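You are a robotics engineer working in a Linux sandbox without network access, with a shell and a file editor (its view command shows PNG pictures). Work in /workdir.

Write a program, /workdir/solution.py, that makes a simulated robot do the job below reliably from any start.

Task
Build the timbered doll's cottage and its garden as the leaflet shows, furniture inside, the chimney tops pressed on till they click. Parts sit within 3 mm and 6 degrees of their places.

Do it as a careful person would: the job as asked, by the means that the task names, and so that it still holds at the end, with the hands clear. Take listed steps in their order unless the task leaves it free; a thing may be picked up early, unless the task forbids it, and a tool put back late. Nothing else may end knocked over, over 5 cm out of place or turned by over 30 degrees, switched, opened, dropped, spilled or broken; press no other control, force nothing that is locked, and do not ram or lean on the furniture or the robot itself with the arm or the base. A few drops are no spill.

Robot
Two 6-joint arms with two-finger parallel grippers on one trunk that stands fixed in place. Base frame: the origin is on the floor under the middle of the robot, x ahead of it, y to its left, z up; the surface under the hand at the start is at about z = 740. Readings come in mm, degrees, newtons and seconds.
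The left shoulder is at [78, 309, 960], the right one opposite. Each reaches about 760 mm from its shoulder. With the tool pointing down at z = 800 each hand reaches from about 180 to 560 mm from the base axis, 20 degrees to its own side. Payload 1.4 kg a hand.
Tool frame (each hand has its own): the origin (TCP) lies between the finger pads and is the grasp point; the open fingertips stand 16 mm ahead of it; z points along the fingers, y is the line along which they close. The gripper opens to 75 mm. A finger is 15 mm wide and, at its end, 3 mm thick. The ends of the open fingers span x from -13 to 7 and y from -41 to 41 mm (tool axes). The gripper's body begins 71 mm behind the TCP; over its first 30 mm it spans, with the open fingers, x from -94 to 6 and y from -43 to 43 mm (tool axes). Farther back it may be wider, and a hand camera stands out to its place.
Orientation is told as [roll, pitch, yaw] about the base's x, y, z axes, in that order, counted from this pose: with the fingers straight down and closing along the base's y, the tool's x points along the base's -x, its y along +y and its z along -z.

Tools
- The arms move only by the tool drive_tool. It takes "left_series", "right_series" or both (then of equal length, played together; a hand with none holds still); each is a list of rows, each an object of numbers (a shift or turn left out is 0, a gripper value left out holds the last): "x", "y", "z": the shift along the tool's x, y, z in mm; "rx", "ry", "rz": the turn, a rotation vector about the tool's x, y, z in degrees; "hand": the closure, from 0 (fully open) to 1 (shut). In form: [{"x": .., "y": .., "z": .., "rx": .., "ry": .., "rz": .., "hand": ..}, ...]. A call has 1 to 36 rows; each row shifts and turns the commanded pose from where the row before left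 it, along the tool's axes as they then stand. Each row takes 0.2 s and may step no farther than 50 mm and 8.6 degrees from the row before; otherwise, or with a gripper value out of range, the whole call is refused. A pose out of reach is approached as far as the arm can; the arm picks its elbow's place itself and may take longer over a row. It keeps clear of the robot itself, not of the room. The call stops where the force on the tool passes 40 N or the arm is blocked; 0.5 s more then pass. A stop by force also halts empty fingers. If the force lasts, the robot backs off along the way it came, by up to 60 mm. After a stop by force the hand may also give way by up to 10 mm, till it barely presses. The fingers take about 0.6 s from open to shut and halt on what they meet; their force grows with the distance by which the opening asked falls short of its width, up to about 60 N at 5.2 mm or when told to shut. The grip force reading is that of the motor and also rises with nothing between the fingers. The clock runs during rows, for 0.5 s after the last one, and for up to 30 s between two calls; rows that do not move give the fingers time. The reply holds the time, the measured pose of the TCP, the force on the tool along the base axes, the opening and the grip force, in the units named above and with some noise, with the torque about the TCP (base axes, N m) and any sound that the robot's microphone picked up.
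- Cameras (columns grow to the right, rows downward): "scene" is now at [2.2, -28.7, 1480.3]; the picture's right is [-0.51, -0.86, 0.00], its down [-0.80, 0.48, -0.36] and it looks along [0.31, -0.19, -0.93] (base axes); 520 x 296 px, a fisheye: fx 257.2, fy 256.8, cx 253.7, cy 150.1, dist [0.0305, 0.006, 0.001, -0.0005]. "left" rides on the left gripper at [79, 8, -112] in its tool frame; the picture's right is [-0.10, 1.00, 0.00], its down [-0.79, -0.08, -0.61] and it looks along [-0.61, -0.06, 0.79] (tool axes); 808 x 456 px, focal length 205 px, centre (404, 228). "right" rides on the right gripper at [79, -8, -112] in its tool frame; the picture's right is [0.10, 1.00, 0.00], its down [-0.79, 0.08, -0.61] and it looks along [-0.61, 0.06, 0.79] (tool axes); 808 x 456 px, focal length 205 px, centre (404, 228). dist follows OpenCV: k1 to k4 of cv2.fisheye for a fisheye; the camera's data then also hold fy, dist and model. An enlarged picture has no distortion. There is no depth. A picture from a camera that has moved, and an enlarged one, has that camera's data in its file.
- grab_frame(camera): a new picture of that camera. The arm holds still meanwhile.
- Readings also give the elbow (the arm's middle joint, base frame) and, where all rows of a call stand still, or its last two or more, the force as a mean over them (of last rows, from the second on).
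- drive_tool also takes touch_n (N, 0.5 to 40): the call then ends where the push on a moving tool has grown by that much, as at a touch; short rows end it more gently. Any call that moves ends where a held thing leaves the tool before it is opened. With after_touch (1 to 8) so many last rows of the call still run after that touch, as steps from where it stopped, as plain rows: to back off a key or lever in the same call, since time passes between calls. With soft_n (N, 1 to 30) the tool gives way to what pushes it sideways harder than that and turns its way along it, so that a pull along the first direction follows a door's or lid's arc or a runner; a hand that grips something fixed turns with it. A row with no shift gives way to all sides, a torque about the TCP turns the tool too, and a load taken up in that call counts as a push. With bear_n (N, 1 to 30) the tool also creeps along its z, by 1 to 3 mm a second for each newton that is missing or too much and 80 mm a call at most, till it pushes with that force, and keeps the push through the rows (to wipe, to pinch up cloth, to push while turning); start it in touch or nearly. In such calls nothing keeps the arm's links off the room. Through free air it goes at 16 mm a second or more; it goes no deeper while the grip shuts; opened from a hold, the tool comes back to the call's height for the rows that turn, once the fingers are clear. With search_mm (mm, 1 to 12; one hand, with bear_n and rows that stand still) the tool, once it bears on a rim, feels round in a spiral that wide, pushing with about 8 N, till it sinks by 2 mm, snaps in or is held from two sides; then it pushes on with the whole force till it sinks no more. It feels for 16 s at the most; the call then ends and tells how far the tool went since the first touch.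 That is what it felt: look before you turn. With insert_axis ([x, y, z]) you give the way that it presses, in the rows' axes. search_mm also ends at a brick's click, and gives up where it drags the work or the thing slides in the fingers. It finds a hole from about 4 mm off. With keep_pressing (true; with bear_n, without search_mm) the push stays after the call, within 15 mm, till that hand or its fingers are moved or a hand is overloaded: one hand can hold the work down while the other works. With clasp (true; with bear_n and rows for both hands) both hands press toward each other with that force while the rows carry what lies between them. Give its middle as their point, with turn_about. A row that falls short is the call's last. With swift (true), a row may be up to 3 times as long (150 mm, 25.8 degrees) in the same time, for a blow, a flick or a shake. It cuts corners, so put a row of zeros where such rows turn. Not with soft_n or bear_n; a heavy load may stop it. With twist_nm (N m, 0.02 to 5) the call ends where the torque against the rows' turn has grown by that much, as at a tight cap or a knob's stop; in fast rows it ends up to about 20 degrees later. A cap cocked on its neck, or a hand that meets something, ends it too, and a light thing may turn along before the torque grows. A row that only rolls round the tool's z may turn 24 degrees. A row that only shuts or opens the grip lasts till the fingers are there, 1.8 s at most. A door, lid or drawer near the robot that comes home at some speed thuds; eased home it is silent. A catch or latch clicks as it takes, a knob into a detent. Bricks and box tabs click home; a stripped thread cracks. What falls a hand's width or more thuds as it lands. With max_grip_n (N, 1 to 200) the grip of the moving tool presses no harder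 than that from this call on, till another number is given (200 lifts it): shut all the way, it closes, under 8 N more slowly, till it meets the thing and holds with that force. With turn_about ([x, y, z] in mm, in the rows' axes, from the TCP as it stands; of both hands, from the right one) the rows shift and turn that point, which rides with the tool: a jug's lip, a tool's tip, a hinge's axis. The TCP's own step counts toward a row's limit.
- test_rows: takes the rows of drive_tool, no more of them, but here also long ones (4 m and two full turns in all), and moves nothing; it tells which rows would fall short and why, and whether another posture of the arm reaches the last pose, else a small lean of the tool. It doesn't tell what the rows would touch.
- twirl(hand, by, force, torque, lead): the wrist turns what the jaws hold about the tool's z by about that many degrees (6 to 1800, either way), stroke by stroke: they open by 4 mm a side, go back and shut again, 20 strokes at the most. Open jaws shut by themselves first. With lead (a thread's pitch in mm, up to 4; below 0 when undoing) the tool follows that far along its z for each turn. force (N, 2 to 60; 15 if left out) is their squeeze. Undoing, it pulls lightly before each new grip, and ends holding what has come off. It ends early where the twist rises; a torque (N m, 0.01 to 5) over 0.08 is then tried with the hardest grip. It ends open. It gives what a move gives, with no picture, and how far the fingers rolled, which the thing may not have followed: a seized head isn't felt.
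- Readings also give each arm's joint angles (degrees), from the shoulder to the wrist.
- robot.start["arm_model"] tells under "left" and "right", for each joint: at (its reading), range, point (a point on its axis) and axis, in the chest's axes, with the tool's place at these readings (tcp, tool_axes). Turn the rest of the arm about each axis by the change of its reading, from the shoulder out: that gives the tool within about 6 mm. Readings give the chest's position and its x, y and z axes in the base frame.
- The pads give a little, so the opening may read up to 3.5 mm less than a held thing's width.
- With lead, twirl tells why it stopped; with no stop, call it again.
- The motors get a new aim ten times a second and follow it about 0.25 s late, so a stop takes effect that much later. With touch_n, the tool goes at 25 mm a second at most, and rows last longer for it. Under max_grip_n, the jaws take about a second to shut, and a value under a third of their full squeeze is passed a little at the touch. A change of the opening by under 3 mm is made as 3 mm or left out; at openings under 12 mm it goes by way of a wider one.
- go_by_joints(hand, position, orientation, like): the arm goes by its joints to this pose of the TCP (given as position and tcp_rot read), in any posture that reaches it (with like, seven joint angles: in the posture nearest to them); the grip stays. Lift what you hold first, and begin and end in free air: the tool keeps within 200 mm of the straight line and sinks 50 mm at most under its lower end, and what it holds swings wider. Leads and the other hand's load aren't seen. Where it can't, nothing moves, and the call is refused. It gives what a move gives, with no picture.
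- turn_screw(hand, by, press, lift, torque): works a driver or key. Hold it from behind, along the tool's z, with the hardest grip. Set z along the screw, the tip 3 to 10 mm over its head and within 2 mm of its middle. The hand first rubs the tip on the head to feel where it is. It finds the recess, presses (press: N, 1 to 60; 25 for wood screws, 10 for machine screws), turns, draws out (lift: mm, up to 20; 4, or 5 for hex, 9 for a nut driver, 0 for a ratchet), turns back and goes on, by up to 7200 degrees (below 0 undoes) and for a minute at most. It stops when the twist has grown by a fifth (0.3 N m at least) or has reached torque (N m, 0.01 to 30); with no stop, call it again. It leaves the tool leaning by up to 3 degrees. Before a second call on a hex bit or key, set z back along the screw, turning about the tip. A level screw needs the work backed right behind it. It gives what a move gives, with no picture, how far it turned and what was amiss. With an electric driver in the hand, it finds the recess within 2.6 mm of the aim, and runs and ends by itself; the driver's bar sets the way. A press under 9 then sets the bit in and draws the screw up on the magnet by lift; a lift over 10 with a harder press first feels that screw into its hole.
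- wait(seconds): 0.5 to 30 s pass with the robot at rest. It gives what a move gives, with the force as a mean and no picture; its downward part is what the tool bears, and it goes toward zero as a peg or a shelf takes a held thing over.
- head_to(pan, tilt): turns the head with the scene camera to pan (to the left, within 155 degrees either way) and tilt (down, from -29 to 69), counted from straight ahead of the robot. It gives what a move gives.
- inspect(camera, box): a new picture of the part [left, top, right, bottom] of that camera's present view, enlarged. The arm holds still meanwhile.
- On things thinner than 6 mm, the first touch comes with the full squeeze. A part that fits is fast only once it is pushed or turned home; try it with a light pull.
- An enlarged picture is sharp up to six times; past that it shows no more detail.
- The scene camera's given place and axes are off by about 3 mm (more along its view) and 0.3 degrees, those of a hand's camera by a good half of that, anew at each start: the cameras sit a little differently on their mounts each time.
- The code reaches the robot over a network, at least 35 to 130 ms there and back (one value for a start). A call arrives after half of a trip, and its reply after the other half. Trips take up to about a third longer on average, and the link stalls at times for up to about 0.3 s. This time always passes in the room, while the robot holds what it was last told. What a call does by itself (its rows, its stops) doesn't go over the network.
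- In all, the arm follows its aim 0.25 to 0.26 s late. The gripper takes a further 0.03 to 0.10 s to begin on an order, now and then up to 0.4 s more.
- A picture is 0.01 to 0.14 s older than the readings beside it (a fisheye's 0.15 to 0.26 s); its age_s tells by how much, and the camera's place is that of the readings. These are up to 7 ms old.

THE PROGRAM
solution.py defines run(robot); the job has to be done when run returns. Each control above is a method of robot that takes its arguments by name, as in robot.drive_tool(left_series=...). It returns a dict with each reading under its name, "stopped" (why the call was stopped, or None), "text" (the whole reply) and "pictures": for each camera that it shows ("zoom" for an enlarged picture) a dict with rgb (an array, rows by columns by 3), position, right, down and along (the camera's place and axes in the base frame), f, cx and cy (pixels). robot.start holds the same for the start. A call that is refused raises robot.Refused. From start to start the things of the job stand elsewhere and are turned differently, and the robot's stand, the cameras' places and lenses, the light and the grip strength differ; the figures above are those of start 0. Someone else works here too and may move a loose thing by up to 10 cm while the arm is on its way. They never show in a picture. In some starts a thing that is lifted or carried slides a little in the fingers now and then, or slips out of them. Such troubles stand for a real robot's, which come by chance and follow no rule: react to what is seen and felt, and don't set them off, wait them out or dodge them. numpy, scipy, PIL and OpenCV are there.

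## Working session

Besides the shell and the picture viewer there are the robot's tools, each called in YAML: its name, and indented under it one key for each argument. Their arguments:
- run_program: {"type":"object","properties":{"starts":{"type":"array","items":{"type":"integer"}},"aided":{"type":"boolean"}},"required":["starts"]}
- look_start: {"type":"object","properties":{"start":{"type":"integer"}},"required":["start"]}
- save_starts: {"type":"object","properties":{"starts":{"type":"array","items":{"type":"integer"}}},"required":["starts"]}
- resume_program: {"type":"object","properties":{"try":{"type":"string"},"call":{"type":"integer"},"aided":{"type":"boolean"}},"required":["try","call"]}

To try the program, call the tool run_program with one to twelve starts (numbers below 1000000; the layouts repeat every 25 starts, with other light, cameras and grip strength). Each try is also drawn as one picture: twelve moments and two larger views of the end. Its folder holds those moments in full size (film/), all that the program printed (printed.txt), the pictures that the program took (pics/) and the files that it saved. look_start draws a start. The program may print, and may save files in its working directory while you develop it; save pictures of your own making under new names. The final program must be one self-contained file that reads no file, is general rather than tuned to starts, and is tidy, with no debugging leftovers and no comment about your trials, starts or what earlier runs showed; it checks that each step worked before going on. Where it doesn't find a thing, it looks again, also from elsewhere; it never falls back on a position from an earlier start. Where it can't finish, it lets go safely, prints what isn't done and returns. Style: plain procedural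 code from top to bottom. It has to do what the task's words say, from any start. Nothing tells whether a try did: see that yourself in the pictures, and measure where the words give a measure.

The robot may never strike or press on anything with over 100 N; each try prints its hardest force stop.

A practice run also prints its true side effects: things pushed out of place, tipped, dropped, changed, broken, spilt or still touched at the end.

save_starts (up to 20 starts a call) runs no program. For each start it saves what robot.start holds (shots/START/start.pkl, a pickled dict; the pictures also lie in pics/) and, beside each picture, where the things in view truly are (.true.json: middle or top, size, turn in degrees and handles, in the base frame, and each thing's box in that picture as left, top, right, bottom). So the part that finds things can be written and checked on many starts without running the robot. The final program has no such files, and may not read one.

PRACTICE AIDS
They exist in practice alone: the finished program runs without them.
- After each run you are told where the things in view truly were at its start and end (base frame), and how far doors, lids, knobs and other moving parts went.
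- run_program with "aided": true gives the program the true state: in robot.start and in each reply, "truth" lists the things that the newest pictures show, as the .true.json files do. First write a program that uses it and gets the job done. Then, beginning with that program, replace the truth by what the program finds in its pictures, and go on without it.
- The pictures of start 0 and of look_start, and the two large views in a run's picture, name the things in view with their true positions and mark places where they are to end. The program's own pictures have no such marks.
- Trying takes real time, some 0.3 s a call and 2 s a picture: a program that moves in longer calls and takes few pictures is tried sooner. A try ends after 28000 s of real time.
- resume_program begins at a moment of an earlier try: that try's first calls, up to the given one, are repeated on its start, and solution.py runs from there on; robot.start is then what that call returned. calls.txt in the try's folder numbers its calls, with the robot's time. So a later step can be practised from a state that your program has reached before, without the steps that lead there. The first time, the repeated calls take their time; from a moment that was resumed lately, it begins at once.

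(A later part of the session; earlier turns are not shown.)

```bash
cd /workdir && ls && wc -l src/*.py
```

```text
dev
pics
runs
shots
solution.py
src
start0
tab.py
v
   171 src/a_geom.py
   238 src/b_kit.py
   233 src/c_see.py
   164 src/d_arm.py
   147 src/e_plan.py
   319 src/e_route.py
   133 src/f_move.py
   164 src/g_look.py
   301 src/h_find.py
   271 src/i_work.py
    78 src/y_run.py
  2219 total
```

```bash
cd /workdir && cat src/a_geom.py src/b_kit.py
```

```text
import cv2
import numpy as np
from scipy.spatial import ConvexHull
from scipy.spatial.transform import Rotation

# ---------------------------------------------------------------------------
# Poses: 4 x 4 matrices, millimetres; angles in degrees unless named otherwise
# ---------------------------------------------------------------------------

DOWN = np.diag([-1.0, 1.0, -1.0])
X, Y, Z = np.eye(3)


def unit(v):
    v = np.asarray(v, float)
    return v / (np.linalg.norm(v, axis=-1, keepdims=True) + 1e-12)


def rodrigues(radians):
    return cv2.Rodrigues(np.array(radians, float))[0]


def turn(axis, degrees):
    return rodrigues(unit(axis) * np.radians(degrees))


def rotvec(R):
    return Rotation.from_matrix(R).as_rotvec()


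def pose(p=(0, 0, 0), R=None):
    T = np.eye(4)
    T[:3, 3] = p
    if R is not None:
        T[:3, :3] = R
    return T


def flat_pose(x, y, z=0.0, yaw=0.0):
    return pose((x, y, z), turn(Z, yaw))


def inverse(T):
    return pose(-T[:3, :3].T @ T[:3, 3], T[:3, :3].T)


def apply(T, points):
    return np.asarray(points, float) @ T[:3, :3].T + T[:3, 3]


def shifted(T, shift):
    return pose(T[:3, 3] + shift, T[:3, :3])


def turned(T, R, about):
    return pose(about + R @ (T[:3, 3] - about), R @ T[:3, :3])


def nudged(T, twist):
    """T moved by a twist: a shift and a turn in radians about its own origin."""
    return pose(T[:3, 3] + twist[:3], rodrigues(twist[3:]) @ T[:3, :3])


def twist_between(A, B):
    """The twist that takes pose A to pose B."""
    return np.r_[B[:3, 3] - A[:3, 3], rotvec(B[:3, :3] @ A[:3, :3].T)]


def gap(A, B):
    """Distance and angle between two poses."""
    d = twist_between(A, B)
    return np.linalg.norm(d[:3]), np.degrees(np.linalg.norm(d[3:]))


def yaw_of(T):
    return np.degrees(np.arctan2(T[1, 0], T[0, 0]))


def angle_between(a, b):
    return np.degrees(np.arccos(np.clip(unit(a) @ unit(b), -1, 1)))


# ---------------------------------------------------------------------------
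# Shapes: unions of coloured convex solids
# ---------------------------------------------------------------------------

MAX_PLANES = 26


def solid(points, colour, smooth=False):
    """The convex hull of points, as planes and edges."""
    points = np.asarray(points, float)
    hull = ConvexHull(points)
    planes = []
    for plane in hull.equations:
        if not any(np.abs(plane - known).max() < 1e-4 for known in planes):
            planes.append(plane)
    edges = []
    for i, neighbours in enumerate(hull.neighbors):
        for j in neighbours[neighbours > i]:
            a, b = hull.equations[i, :3], hull.equations[j, :3]
            if a @ b < 0.9999:
                ends = np.intersect1d(hull.simplices[i], hull.simplices[j])
                edges.append((points[ends[0]], points[ends[1]], a, b, smooth and a @ b > 0.8))
    planes += [planes[0]] * (MAX_PLANES - len(planes))
    return {"points": points[hull.vertices], "planes": np.array(planes), "edges": edges,
            "colour": np.array(colour, float)}


def block(x0, x1, y0, y1, z0, z1, colour):
    return solid([(x, y, z) for x in (x0, x1) for y in (y0, y1) for z in (z0, z1)], colour)


def box(x, y, dx, dy, z0, z1, colour):
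    return block(x - dx / 2, x + dx / 2, y - dy / 2, y + dy / 2, z0, z1, colour)


def circle(x, y, z, radius, n=20):
    a = np.arange(n) * 2 * np.pi / n
    return np.c_[x + radius * np.cos(a), y + radius * np.sin(a), np.full(n, z)]


def cone(x, y, r0, r1, z0, z1, colour, n=20):
    return solid(np.r_[circle(x, y, z0, r0, n), circle(x, y, z1, r1, n)], colour, True)


def disc(x, y, radius, z0, z1, colour, n=20):
    return cone(x, y, radius, radius, z0, z1, colour, n)


def ring(x, y, inner, outer, z0, z1, colour, n=16):
    rims = [circle(x, y, z, r, n) for z in (z0, z1) for r in (inner, outer)]
    return [solid([rim[k] for rim in rims for k in (i - 1, i)], colour, True) for i in range(n)]


def frame(x, y, dx, dy, wall, z0, z1, colour):
    """Four walls around a pocket of dx by dy."""
    return ([box(x + s * (dx + wall) / 2, y, wall, dy + 2 * wall, z0, z1, colour) for s in (-1, 1)]
            + [box(x, y + s * (dy + wall) / 2, dx, wall, z0, z1, colour) for s in (-1, 1)])


def skin(solids, spacing):
    """Points all over the surface of solids, their corners among them."""
    found = [s["points"] for s in solids]
    for s in solids:
        for a, b, c in s["points"][ConvexHull(s["points"]).simplices]:
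            n = int(2 * max(np.linalg.norm(b - a), np.linalg.norm(c - a)) / spacing) + 1
            u, v = np.mgrid[:n + 1, :n + 1].reshape(2, -1, 1) / n
            found.append((a + u * (b - a) + v * (c - a))[(u + v)[:, 0] < 1.001])
    points = np.concatenate(found)
    return points[np.unique(np.round(points / spacing), axis=0, return_index=True)[1]]


def shape(solids, spacing=1.5):
    """Packs solids into arrays, with sample points along their edges."""
    samples = []
    for s in solids:
        for a, b, n0, n1, smooth in s["edges"]:
            length = np.linalg.norm(b - a)
            count = max(1, int(length / spacing))
            for k in range(count if length > 0.8 else 0):
                samples.append(np.r_[a + (b - a) * (k + 0.5) / count, (b - a) / length, n0, n1,
                                     smooth, length / count, (k * 0.618 + len(samples) // 97 * 0.37) % 1])
    samples = np.array(samples)
    low = np.array([s["points"].min(0) for s in solids])
    high = np.array([s["points"].max(0) for s in solids])
    return {"planes": np.array([s["planes"] for s in solids]), "low": low, "high": high,
            "colours": np.array([s["colour"] for s in solids]),
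            "points": np.concatenate([s["points"] for s in solids]),
            "at": samples[:, :3], "along": samples[:, 3:6], "sides": samples[:, 6:12].reshape(-1, 2, 3),
            "smooth": samples[:, 12] > 0, "length": samples[:, 13], "lot": samples[:, 14]}


# ---------------------------------------------------------------------------
# The kit. Its frame lies on the mat under the middle of the cottage, x to the
# back, y to the left. A part's frame lies in the middle of its underside.
# ---------------------------------------------------------------------------

GRASS, PINE, STONE, OAK = (103, 130, 60), (178, 142, 92), (172, 161, 137), (91, 64, 43)
MAT, EARTH, BRASS, PLASTER = (139, 116, 92), (113, 92, 68), (155, 108, 32), (262, 248, 214)
BEAM, RED, GLASS, BRICK = (98, 71, 48), (180, 87, 65), (110, 130, 140), (183, 105, 75)
SLATE, TILE, PINK, CLAY = (119, 119, 122), (188, 102, 74), (216, 151, 151), (203, 121, 79)
LEAF, BARK, CASK, BLUE = (90, 123, 67), (84, 58, 39), (150, 104, 64), (80, 96, 124)
WHITE, CAP, SOOT, STEEL = (225, 210, 184), (163, 150, 127), (58, 50, 42), (85, 85, 82)
TABLE = (215, 203, 180)
MASK = (-1, -1, -1)  # the colour of what pictures are not asked about

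TABLE_Z, LAWN_Z, POST_Z = -9.0, 13.6, 71.6
LOFT_Z = POST_Z + 5
ROOF_Z = 71.0
STUB_Z = ROOF_Z + 69.4
CAP_Z = STUB_Z + 24
MAT_BOX = (-254.0, 65.7, -389.6, 389.6)
TABLE_FRONT = -290.0


def lathe(profile, colour):
    """A turned shape from pairs of radius and height."""
    return [cone(0, 0, a[0], b[0], a[1], b[1], colour) for a, b in zip(profile, profile[1:])]


def prism(outline, x0, x1, colour):
    return solid([(x, y, z) for x in (x0, x1) for y, z in outline], colour)


def painted(y0, y1, z0, z1, colour):
    return block(-2.1, 2.1, y0, y1, z0, z1, colour)


def foot(dx, dy, inset, height, colour):
    """The bevelled lower end of a part."""
    return solid([(a * (dx / 2 - less), b * (dy / 2 - less), z) for a in (-1, 1) for b in (-1, 1)
                  for less, z in ((inset, 0), (0, height))], colour)


def wall_solids(length, studs=(), sill=True):
    end = length / 2 - 3.5
    return ([box(0, 0, 4, length, 2, 57.6, PLASTER), foot(4, length, 1, 2, PLASTER), painted(-end, end, 52, 56, BEAM)]
            + [painted(-end, end, z, z + 4, BEAM) for z in (2, 16) if sill]
            + [painted(y - 1.9, y + 1.9, 6, 52, BEAM) for y in studs])


def gable_solids():
    return [prism([(-41, 8), (41, 8), (0, 49)], -2, 2, PLASTER), box(0, 0, 4, 60, 0, 8, PLASTER),
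            painted(-14, 14, 30.8, 34, BEAM), painted(-37, 37, 8, 11.4, BEAM)]


def fence_solids():
    outline = [(-2.1, 8), (2.1, 8), (-2.1, 26), (2.1, 26), (0, 29)]
    return ([box(0, 0, 4, 62, 0, 8, WHITE), box(0, 0, 2.5, 60, 18, 21.5, WHITE)]
            + [prism([(7 * k + y, z) for y, z in outline], -2, 2, WHITE) for k in range(-4, 5)])


def loft_solids():
    solids = [box(0, 0, 96, 156, 0, 5, PINE), box(0, 0, 40, 5, 5, 29, PLASTER)] + frame(0, 33, 22, 38, 3, 5, 8, BLUE)
    for y in (-70, 70):
        solids += [box(0, y + s * 3.95, 61.2, 3.1, 5, 13, OAK) for s in (-1, 1)]
        solids += [solid([(s * x, y + dy, z) for dy in (-5.5, 5.5)
                          for x, z in ((30.6, 5), (45, 5), (45, 7.5), (39.5, 13), (30.6, 13))], OAK) for s in (-1, 1)]
    return solids


def roof_solids():
    slabs = [solid([(s * x, y, z) for y in (-82, 82) for x, z in ((57.4, 2.4), (55, 0), (0, 59.6), (0, 54.8))], SLATE)
             for s in (-1, 1)]
    peg = [(a * w, b * w - 48, z) for a in (-1, 1) for b in (-1, 1) for w, z in ((5, 69.4), (5, 76), (3.8, 78))]
    return slabs + [box(0, 0, 8, 163.2, 55.6, 68, TILE), box(0, -48, 20, 22, 49.6, 69.4, BRICK), solid(peg, PINE)]


def chimney_solids():
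    pegs = [cone(0, y, 2.5, r, z0, z1, PINE, 12) for y in (-10, 10) for r, z0, z1 in ((2.5, 24, 29.4), (1.5, 29.4, 31))]
    return [box(0, 0, 20, 22, 0, 20, BRICK), box(0, 0, 22, 34, 20, 24, CAP)] + pegs


def post_solids():
    solids = []
    for sx in (-1, 1):
        for sy in (-1, 1):
            pieces = ((-2.5, 6, -2.5, 6), (-6, -2.5, 2.5, 6), (2.5, 6, -6, -2.5), (-6, -2.5, -6, -2.5))
            solids += [block(sx * (40 + a), sx * (40 + b), sy * (70 + c), sy * (70 + d), LAWN_Z, POST_Z, OAK)
                       for a, b, c, d in pieces]
            solids.append(disc(sx * 40, sy * 70, 2, POST_Z, POST_Z + 4, BRASS, 12))
        solids += [box(x, sx * 20, dx, dy, LAWN_Z, POST_Z, OAK)
                   for x, dx, dy in ((-44.25, 3.5, 12), (-40, 5, 5), (-35.75, 3.5, 12))]
    return solids


def garden_solids():
    z = LAWN_Z
    return ([box(-28, 0, 170, 250, 0, z - 0.1, GRASS), box(0, 0, 80, 140, z - 0.1, z, PINE),
             block(-112, -44, -11, 11, z - 0.1, z, STONE)]
            + frame(15, 28, 20, 44, 3, z, z + 4, OAK) + frame(0, -41, 38, 18, 3, z, z + 4, STONE)
            + frame(-100, 52, 4.7, 64.3, 3.6, z, z + 8, STONE) + frame(-100, -52, 4.7, 64.3, 3.6, z, z + 8, STONE)
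            + ring(-36, -103, 10.9, 14.2, z, z + 4, STONE) + ring(-28, 106.2, 3.9, 8.4, z, z + 11.6, EARTH))


def holder_solids(x, y, length, height):
    end = length / 2 + 7
    return ([box(x + s * 5.3, y, 5.8, 2 * end, 0, height, PINE) for s in (-1, 1)]
            + [box(x, y + s * (end - 3), 4.8, 6, 0, height, PINE) for s in (-1, 1)])


def kind(solids, faces, turns=(0, 180)):
    """A kind of part. Faces are what the pads may take: the axis they close along and a box.

    Turns are those about z that leave it the same; a turned part has none listed.
    """
    form = shape(solids)
    size = np.ptp(form["points"], axis=0).max()
    volumes = [ConvexHull(s["points"]).volume for s in solids]
    return {"shape": form, "skin": skin(solids, max(2.5, size / 25)), "size": size, "turns": turns,
            "centre": (form["points"].min(0) + form["points"].max(0)) / 2,
            "middle": np.average([s["points"].mean(0) for s in solids], 0, volumes),
            "faces": [(axis, np.reshape(b, (3, 2))) for axis, b in faces]}


def wall_kind(solids, length):
    return kind(solids, [(axis, (-2, 2, -length / 2, length / 2, 0, 57.6)) for axis in (0, 2)])


KINDS = {
    "stair": kind([block(-9, 9, 6 * k - 21, 21, 7 * k, 7 * k + 7, PINE) for k in range(7)],
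                  [(0, (-9, 9, -21, 21, 0, 49)), (1, (-9, 9, 15, 21, 42, 49)), (1, (-9, 9, -21, 21, 0, 7)),
                   (2, (-9, 9, 15, 21, 0, 49))], (0,)),
    "fireplace": kind([box(0, 0, 36, 16, 0, 22.5, BRICK), box(0, 0, 36.4, 16.4, 22.5, 26.3, OAK),
                       box(0, 0, 24, 16, 26.3, 46, BRICK), box(0, 0, 20, 16.2, 3.7, 19, SOOT)],
                      [(1, (-12, 12, -8, 8, 0, 46)), (0, (-12, 12, -8, 8, 26.3, 46)), (0, (-18, 18, -8, 8, 0, 26.3)),
                       (2, (-12, 12, -8, 8, 0, 46))]),
    "side wall": wall_kind(wall_solids(74, (-12, 12)), 74),
    "long wall": wall_kind(wall_solids(134, (-48, -24, 0, 24, 48)), 134),
    "door": wall_kind(wall_solids(34, sill=False) + [painted(-11, 11, 0, 46.1, RED)], 34),
    "window": wall_kind(wall_solids(44) + [painted(-8.4, 8.4, 26.6, 43, GLASS)], 44),
    "loft": kind(loft_solids(), [(1, (-20, 20, -2.5, 2.5, 5, 29)), (2, (-48, 48, -60, 60, 0, 5))], (0,)),
    "cot": kind([block(-10, 10, -18, 15.6, 0, 8, OAK), block(-10, 10, 15.6, 18, 0, 17, OAK),
                 block(-6.8, 6.8, 7.4, 14.7, 8, 11.5, WHITE), block(-9.4, 9.4, -17.3, 6, 8, 11.7, PINK)],
                [(0, (-10, 10, -18, 18, 0, 10)), (1, (-10, 10, -18, 18, 0, 8)), (1, (-10, 10, 15.6, 18, 10, 17)),
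                 (2, (-9, 9, -17, 6, 0, 11.7))], (0,)),
    "gable": kind(gable_solids(), [(0, (-2, 2, -41, 41, 0, 49)), (1, (-2, 2, -30, 30, 0, 8)), (2, (-2, 2, -3, 3, 0, 49))]),
    "roof": kind(roof_solids(), [(0, (-4, 4, -37, 81, 56, 68)), (1, (-5, 5, -53, -43, 69.4, 76)),
                                 (1, (-10, 10, -59, -37, 52, 69.4)), (0, (-10, 10, -59, -37, 52, 69.4))], (0,)),
    "chimney": kind(chimney_solids(), [(0, (-11, 11, -17, 17, 10, 24)), (1, (-11, 11, -17, 17, 10, 24)),
                                       (0, (-10, 10, -11, 11, 0, 20)), (1, (-10, 10, -11, 11, 0, 20))]),
    "pot": kind(lathe([(6, 0), (6, 2), (5.5, 3), (5.25, 12), (6, 13), (6, 15)], CLAY) + [disc(0, 0, 4, 15, 15.1, SOOT)],
                [(0, (-6, 6, -1, 1, 0, 15))], ()),
    "barrel": kind(lathe([(9.3, 0), (10.6, 8.7), (10.6, 16.3), (9.3, 25)], CASK), [(0, (-10.6, 10.6, -1, 1, 5, 20))], ()),
    "tree": kind(lathe([(1.9, 0), (3.5, 2.5), (3.5, 36.5)], BARK)
                 + lathe([(5, 36.5), (13.1, 41.5), (16.1, 53), (13.2, 64.5), (4.9, 70.6)], LEAF),
                 [(0, (-3.5, 3.5, -1, 1, 3, 36)), (0, (-16.1, 16.1, -1, 1, 48, 58))], ()),
    "fence": kind(fence_solids(), [(0, (-2, 2, -31, 31, 0, 27)), (1, (-2, 2, -31, 31, 0, 8)), (2, (-2, 2, -29, 29, 0, 29))]),
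}

# The leaflet's steps in order: the kind of part, its place, and how deep it is sunk into what takes it.
STEPS = [
    ("stair", flat_pose(15, 28, LAWN_Z), 4), ("fireplace", flat_pose(0, -41, LAWN_Z), 4),
    ("long wall", flat_pose(40, 0, LAWN_Z), 58),
    ("side wall", flat_pose(0, -70, LAWN_Z, 90), 58), ("side wall", flat_pose(0, 70, LAWN_Z, 90), 58),
    ("door", flat_pose(-40, 0, LAWN_Z), 58),
    ("window", flat_pose(-40, -45, LAWN_Z), 58), ("window", flat_pose(-40, 45, LAWN_Z), 58),
    ("loft", flat_pose(0, 0, POST_Z), 4),
    ("cot", flat_pose(0, 33, LOFT_Z), 3),
    ("gable", flat_pose(0, 70, LOFT_Z, 90), 8), ("gable", flat_pose(0, -70, LOFT_Z, 90), 8),
    ("roof", flat_pose(0, 0, ROOF_Z), 6),
    ("chimney", flat_pose(0, -48, STUB_Z), 8.6),
    ("pot", flat_pose(0, -38, CAP_Z), 7), ("pot", flat_pose(0, -58, CAP_Z), 7),
    ("barrel", flat_pose(-36, -103, LAWN_Z), 4), ("tree", flat_pose(-28, 106.2, LAWN_Z), 11.6),
    ("fence", flat_pose(-100, 52, LAWN_Z), 8), ("fence", flat_pose(-100, -52, LAWN_Z), 8),
]
BEARERS = {"cot": "loft", "gable": "loft", "roof": "loft", "chimney": "roof", "pot": "chimney"}
CLICKING = ("chimney", "pot")

# The holders that are fixed to the mat: what they are made for, their place, the slot's length and depth.
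HOLDERS = [("long wall", 33.6, 232, 134, 13), ("side wall", -70.4, 200, 74, 13), ("side wall", -18.4, 200, 74, 13),
           ("door", -18.4, 320, 34, 13), ("window", -70.4, 320, 44, 13), ("window", -122.4, 182, 44, 13),
           ("gable", -126.4, -215, 60, 7.8), ("gable", -74.4, -215, 60, 7.8),
           ("fence", -156.4, 55, 62, 9.8), ("fence", -156.4, -55, 62, 9.8)]

FIXED = ([(shape(solids), np.eye(4)) for solids in
          [garden_solids(), post_solids(), [block(*MAT_BOX, TABLE_Z, 0, MAT)],
           [box(-216.5, 45, 20, 20, 0, 14, PINE), disc(-216.5, 45, 4, 14, 14.1, OAK)]]
          + [holder_solids(*holder[1:]) for holder in HOLDERS]])


# ---------------------------------------------------------------------------
# The robot's own shape
# ---------------------------------------------------------------------------

# Sections of a finger: z, its rear edge and its thickness. The front edge is straight.
FINGER = [(16, -5, 1.9), (8, -13, 3.2), (-4, -23.5, 5.2), (-16, -33.5, 8.5), (-30, -47.5, 14.5),
          (-42, -62, 19.5), (-52, -90, 23.5), (-62, -94, 23.5)]
FINGER_FRONT = 6.3


def finger_solids(side, colour, grow=0.0):
    sections = [[(x, side * y, z + grow) for x in (rear - grow, FINGER_FRONT + grow) for y in (-grow, thick + grow)]
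                for z, rear, thick in FINGER]
    return [solid(a + b, colour) for a, b in zip(sections, sections[1:])] + [
        block(-94, FINGER_FRONT, 0, side * 24, -70, -62, colour)]


PALM = [block(-96, 7, -44, 44, -84, -61, MASK), disc(-44, 0, 31, -175, -84, MASK, 12),
        block(-96, -72, -16, 16, -105, -84, MASK), block(-15, 75, -14, 14, -126, -114, MASK),
        block(70, 102, -23, 23, -135, -102, MASK)]
LINKS = [block(-42, 42, -45, 45, 60, 309, MASK), block(-55, 55, -45, 45, -45, 292, MASK),
         block(-88, 35, -42, 42, -38, 106, MASK)]
WRIST = np.array([-44, 0, -166.3])

FINGER_SHAPES = [shape(finger_solids(side, STEEL)[:-1]) for side in (-1, 1)]
FINGER_MASKS = [shape(finger_solids(side, MASK, 0.7), 50) for side in (-1, 1)]
PALM_MASK, LINK_MASKS = shape(PALM, 50), [shape([link], 50) for link in LINKS]
FINGER_SKIN = np.r_[skin(finger_solids(1, MASK)[:3], 2.5), skin(finger_solids(1, MASK)[3:], 7)]
PALM_SKIN, LINK_SKINS = skin(PALM, 16), [skin([link], 40) for link in LINKS]
HAND_CORNERS = np.array([[x, side * y, z, 1] for side in (-1, 1) for x, y, z in
                         ((6, 4, 16), (-5, 4, 16), (-94, 40, -58), (100, 22, -104), (-44, 45, -200))])
FINGER_SWEEP = np.concatenate([skin(finger_solids(1, MASK)[k:k + 2], spacing) for k, spacing in ((0, 3.5), (2, 7), (4, 11))])
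FINGER_SWEEP[:, 1] += np.where(FINGER_SWEEP[:, 1] > 0.5, 3, 0.1)
FINGER_SWEEP = np.r_[FINGER_SWEEP, FINGER_SWEEP * [1, -1, 1]]
PALM_SWEEP = np.r_[PALM_SKIN, skin(PALM, 40) - 35 * Z]
HAND_OUTLINE = np.array([(x, side * y, z) for side in (-1, 1) for z in (16, 10, 4, -3, -10, -18, -27, -38, -50, -62)
                         for x in np.linspace(np.interp(z, *np.array(FINGER)[::-1, :2].T), FINGER_FRONT, 3)
                         for y in (0.1, 6 + np.interp(z, *np.array(FINGER)[::-1, ::2].T))]
                        + [(x, y, z) for x, z in ((-96, -84), (-75, -175), (7, -84), (102, -102), (102, -135), (60, -114)) for y in (-20, 20)])

# Where the arms must not go: the table, the leaning leaflet behind the mat, and the room's right side.
EASEL = solid([(x, y, z) for y in (-290, 290) for x, z in ((78, TABLE_Z), (240, 270), (400, 270), (400, TABLE_Z))], MASK)
LEAFLET = shape([EASEL], 999)
ROOM = shape([block(TABLE_FRONT, 900, -900, 900, -200, TABLE_Z, MASK), block(-900, 900, -900, -665, -200, 900, MASK), EASEL], 999)
# The robot's platform and the mast of its head, in the base frame.
PLATFORM = (160, 146)  # how far ahead it ends, and how high it stands over the mat
TRUNK = shape([block(-300, 160, -420, 420, 500, 895, MASK), block(-300, 40, -70, 70, 895, 1600, MASK)], 999)
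```

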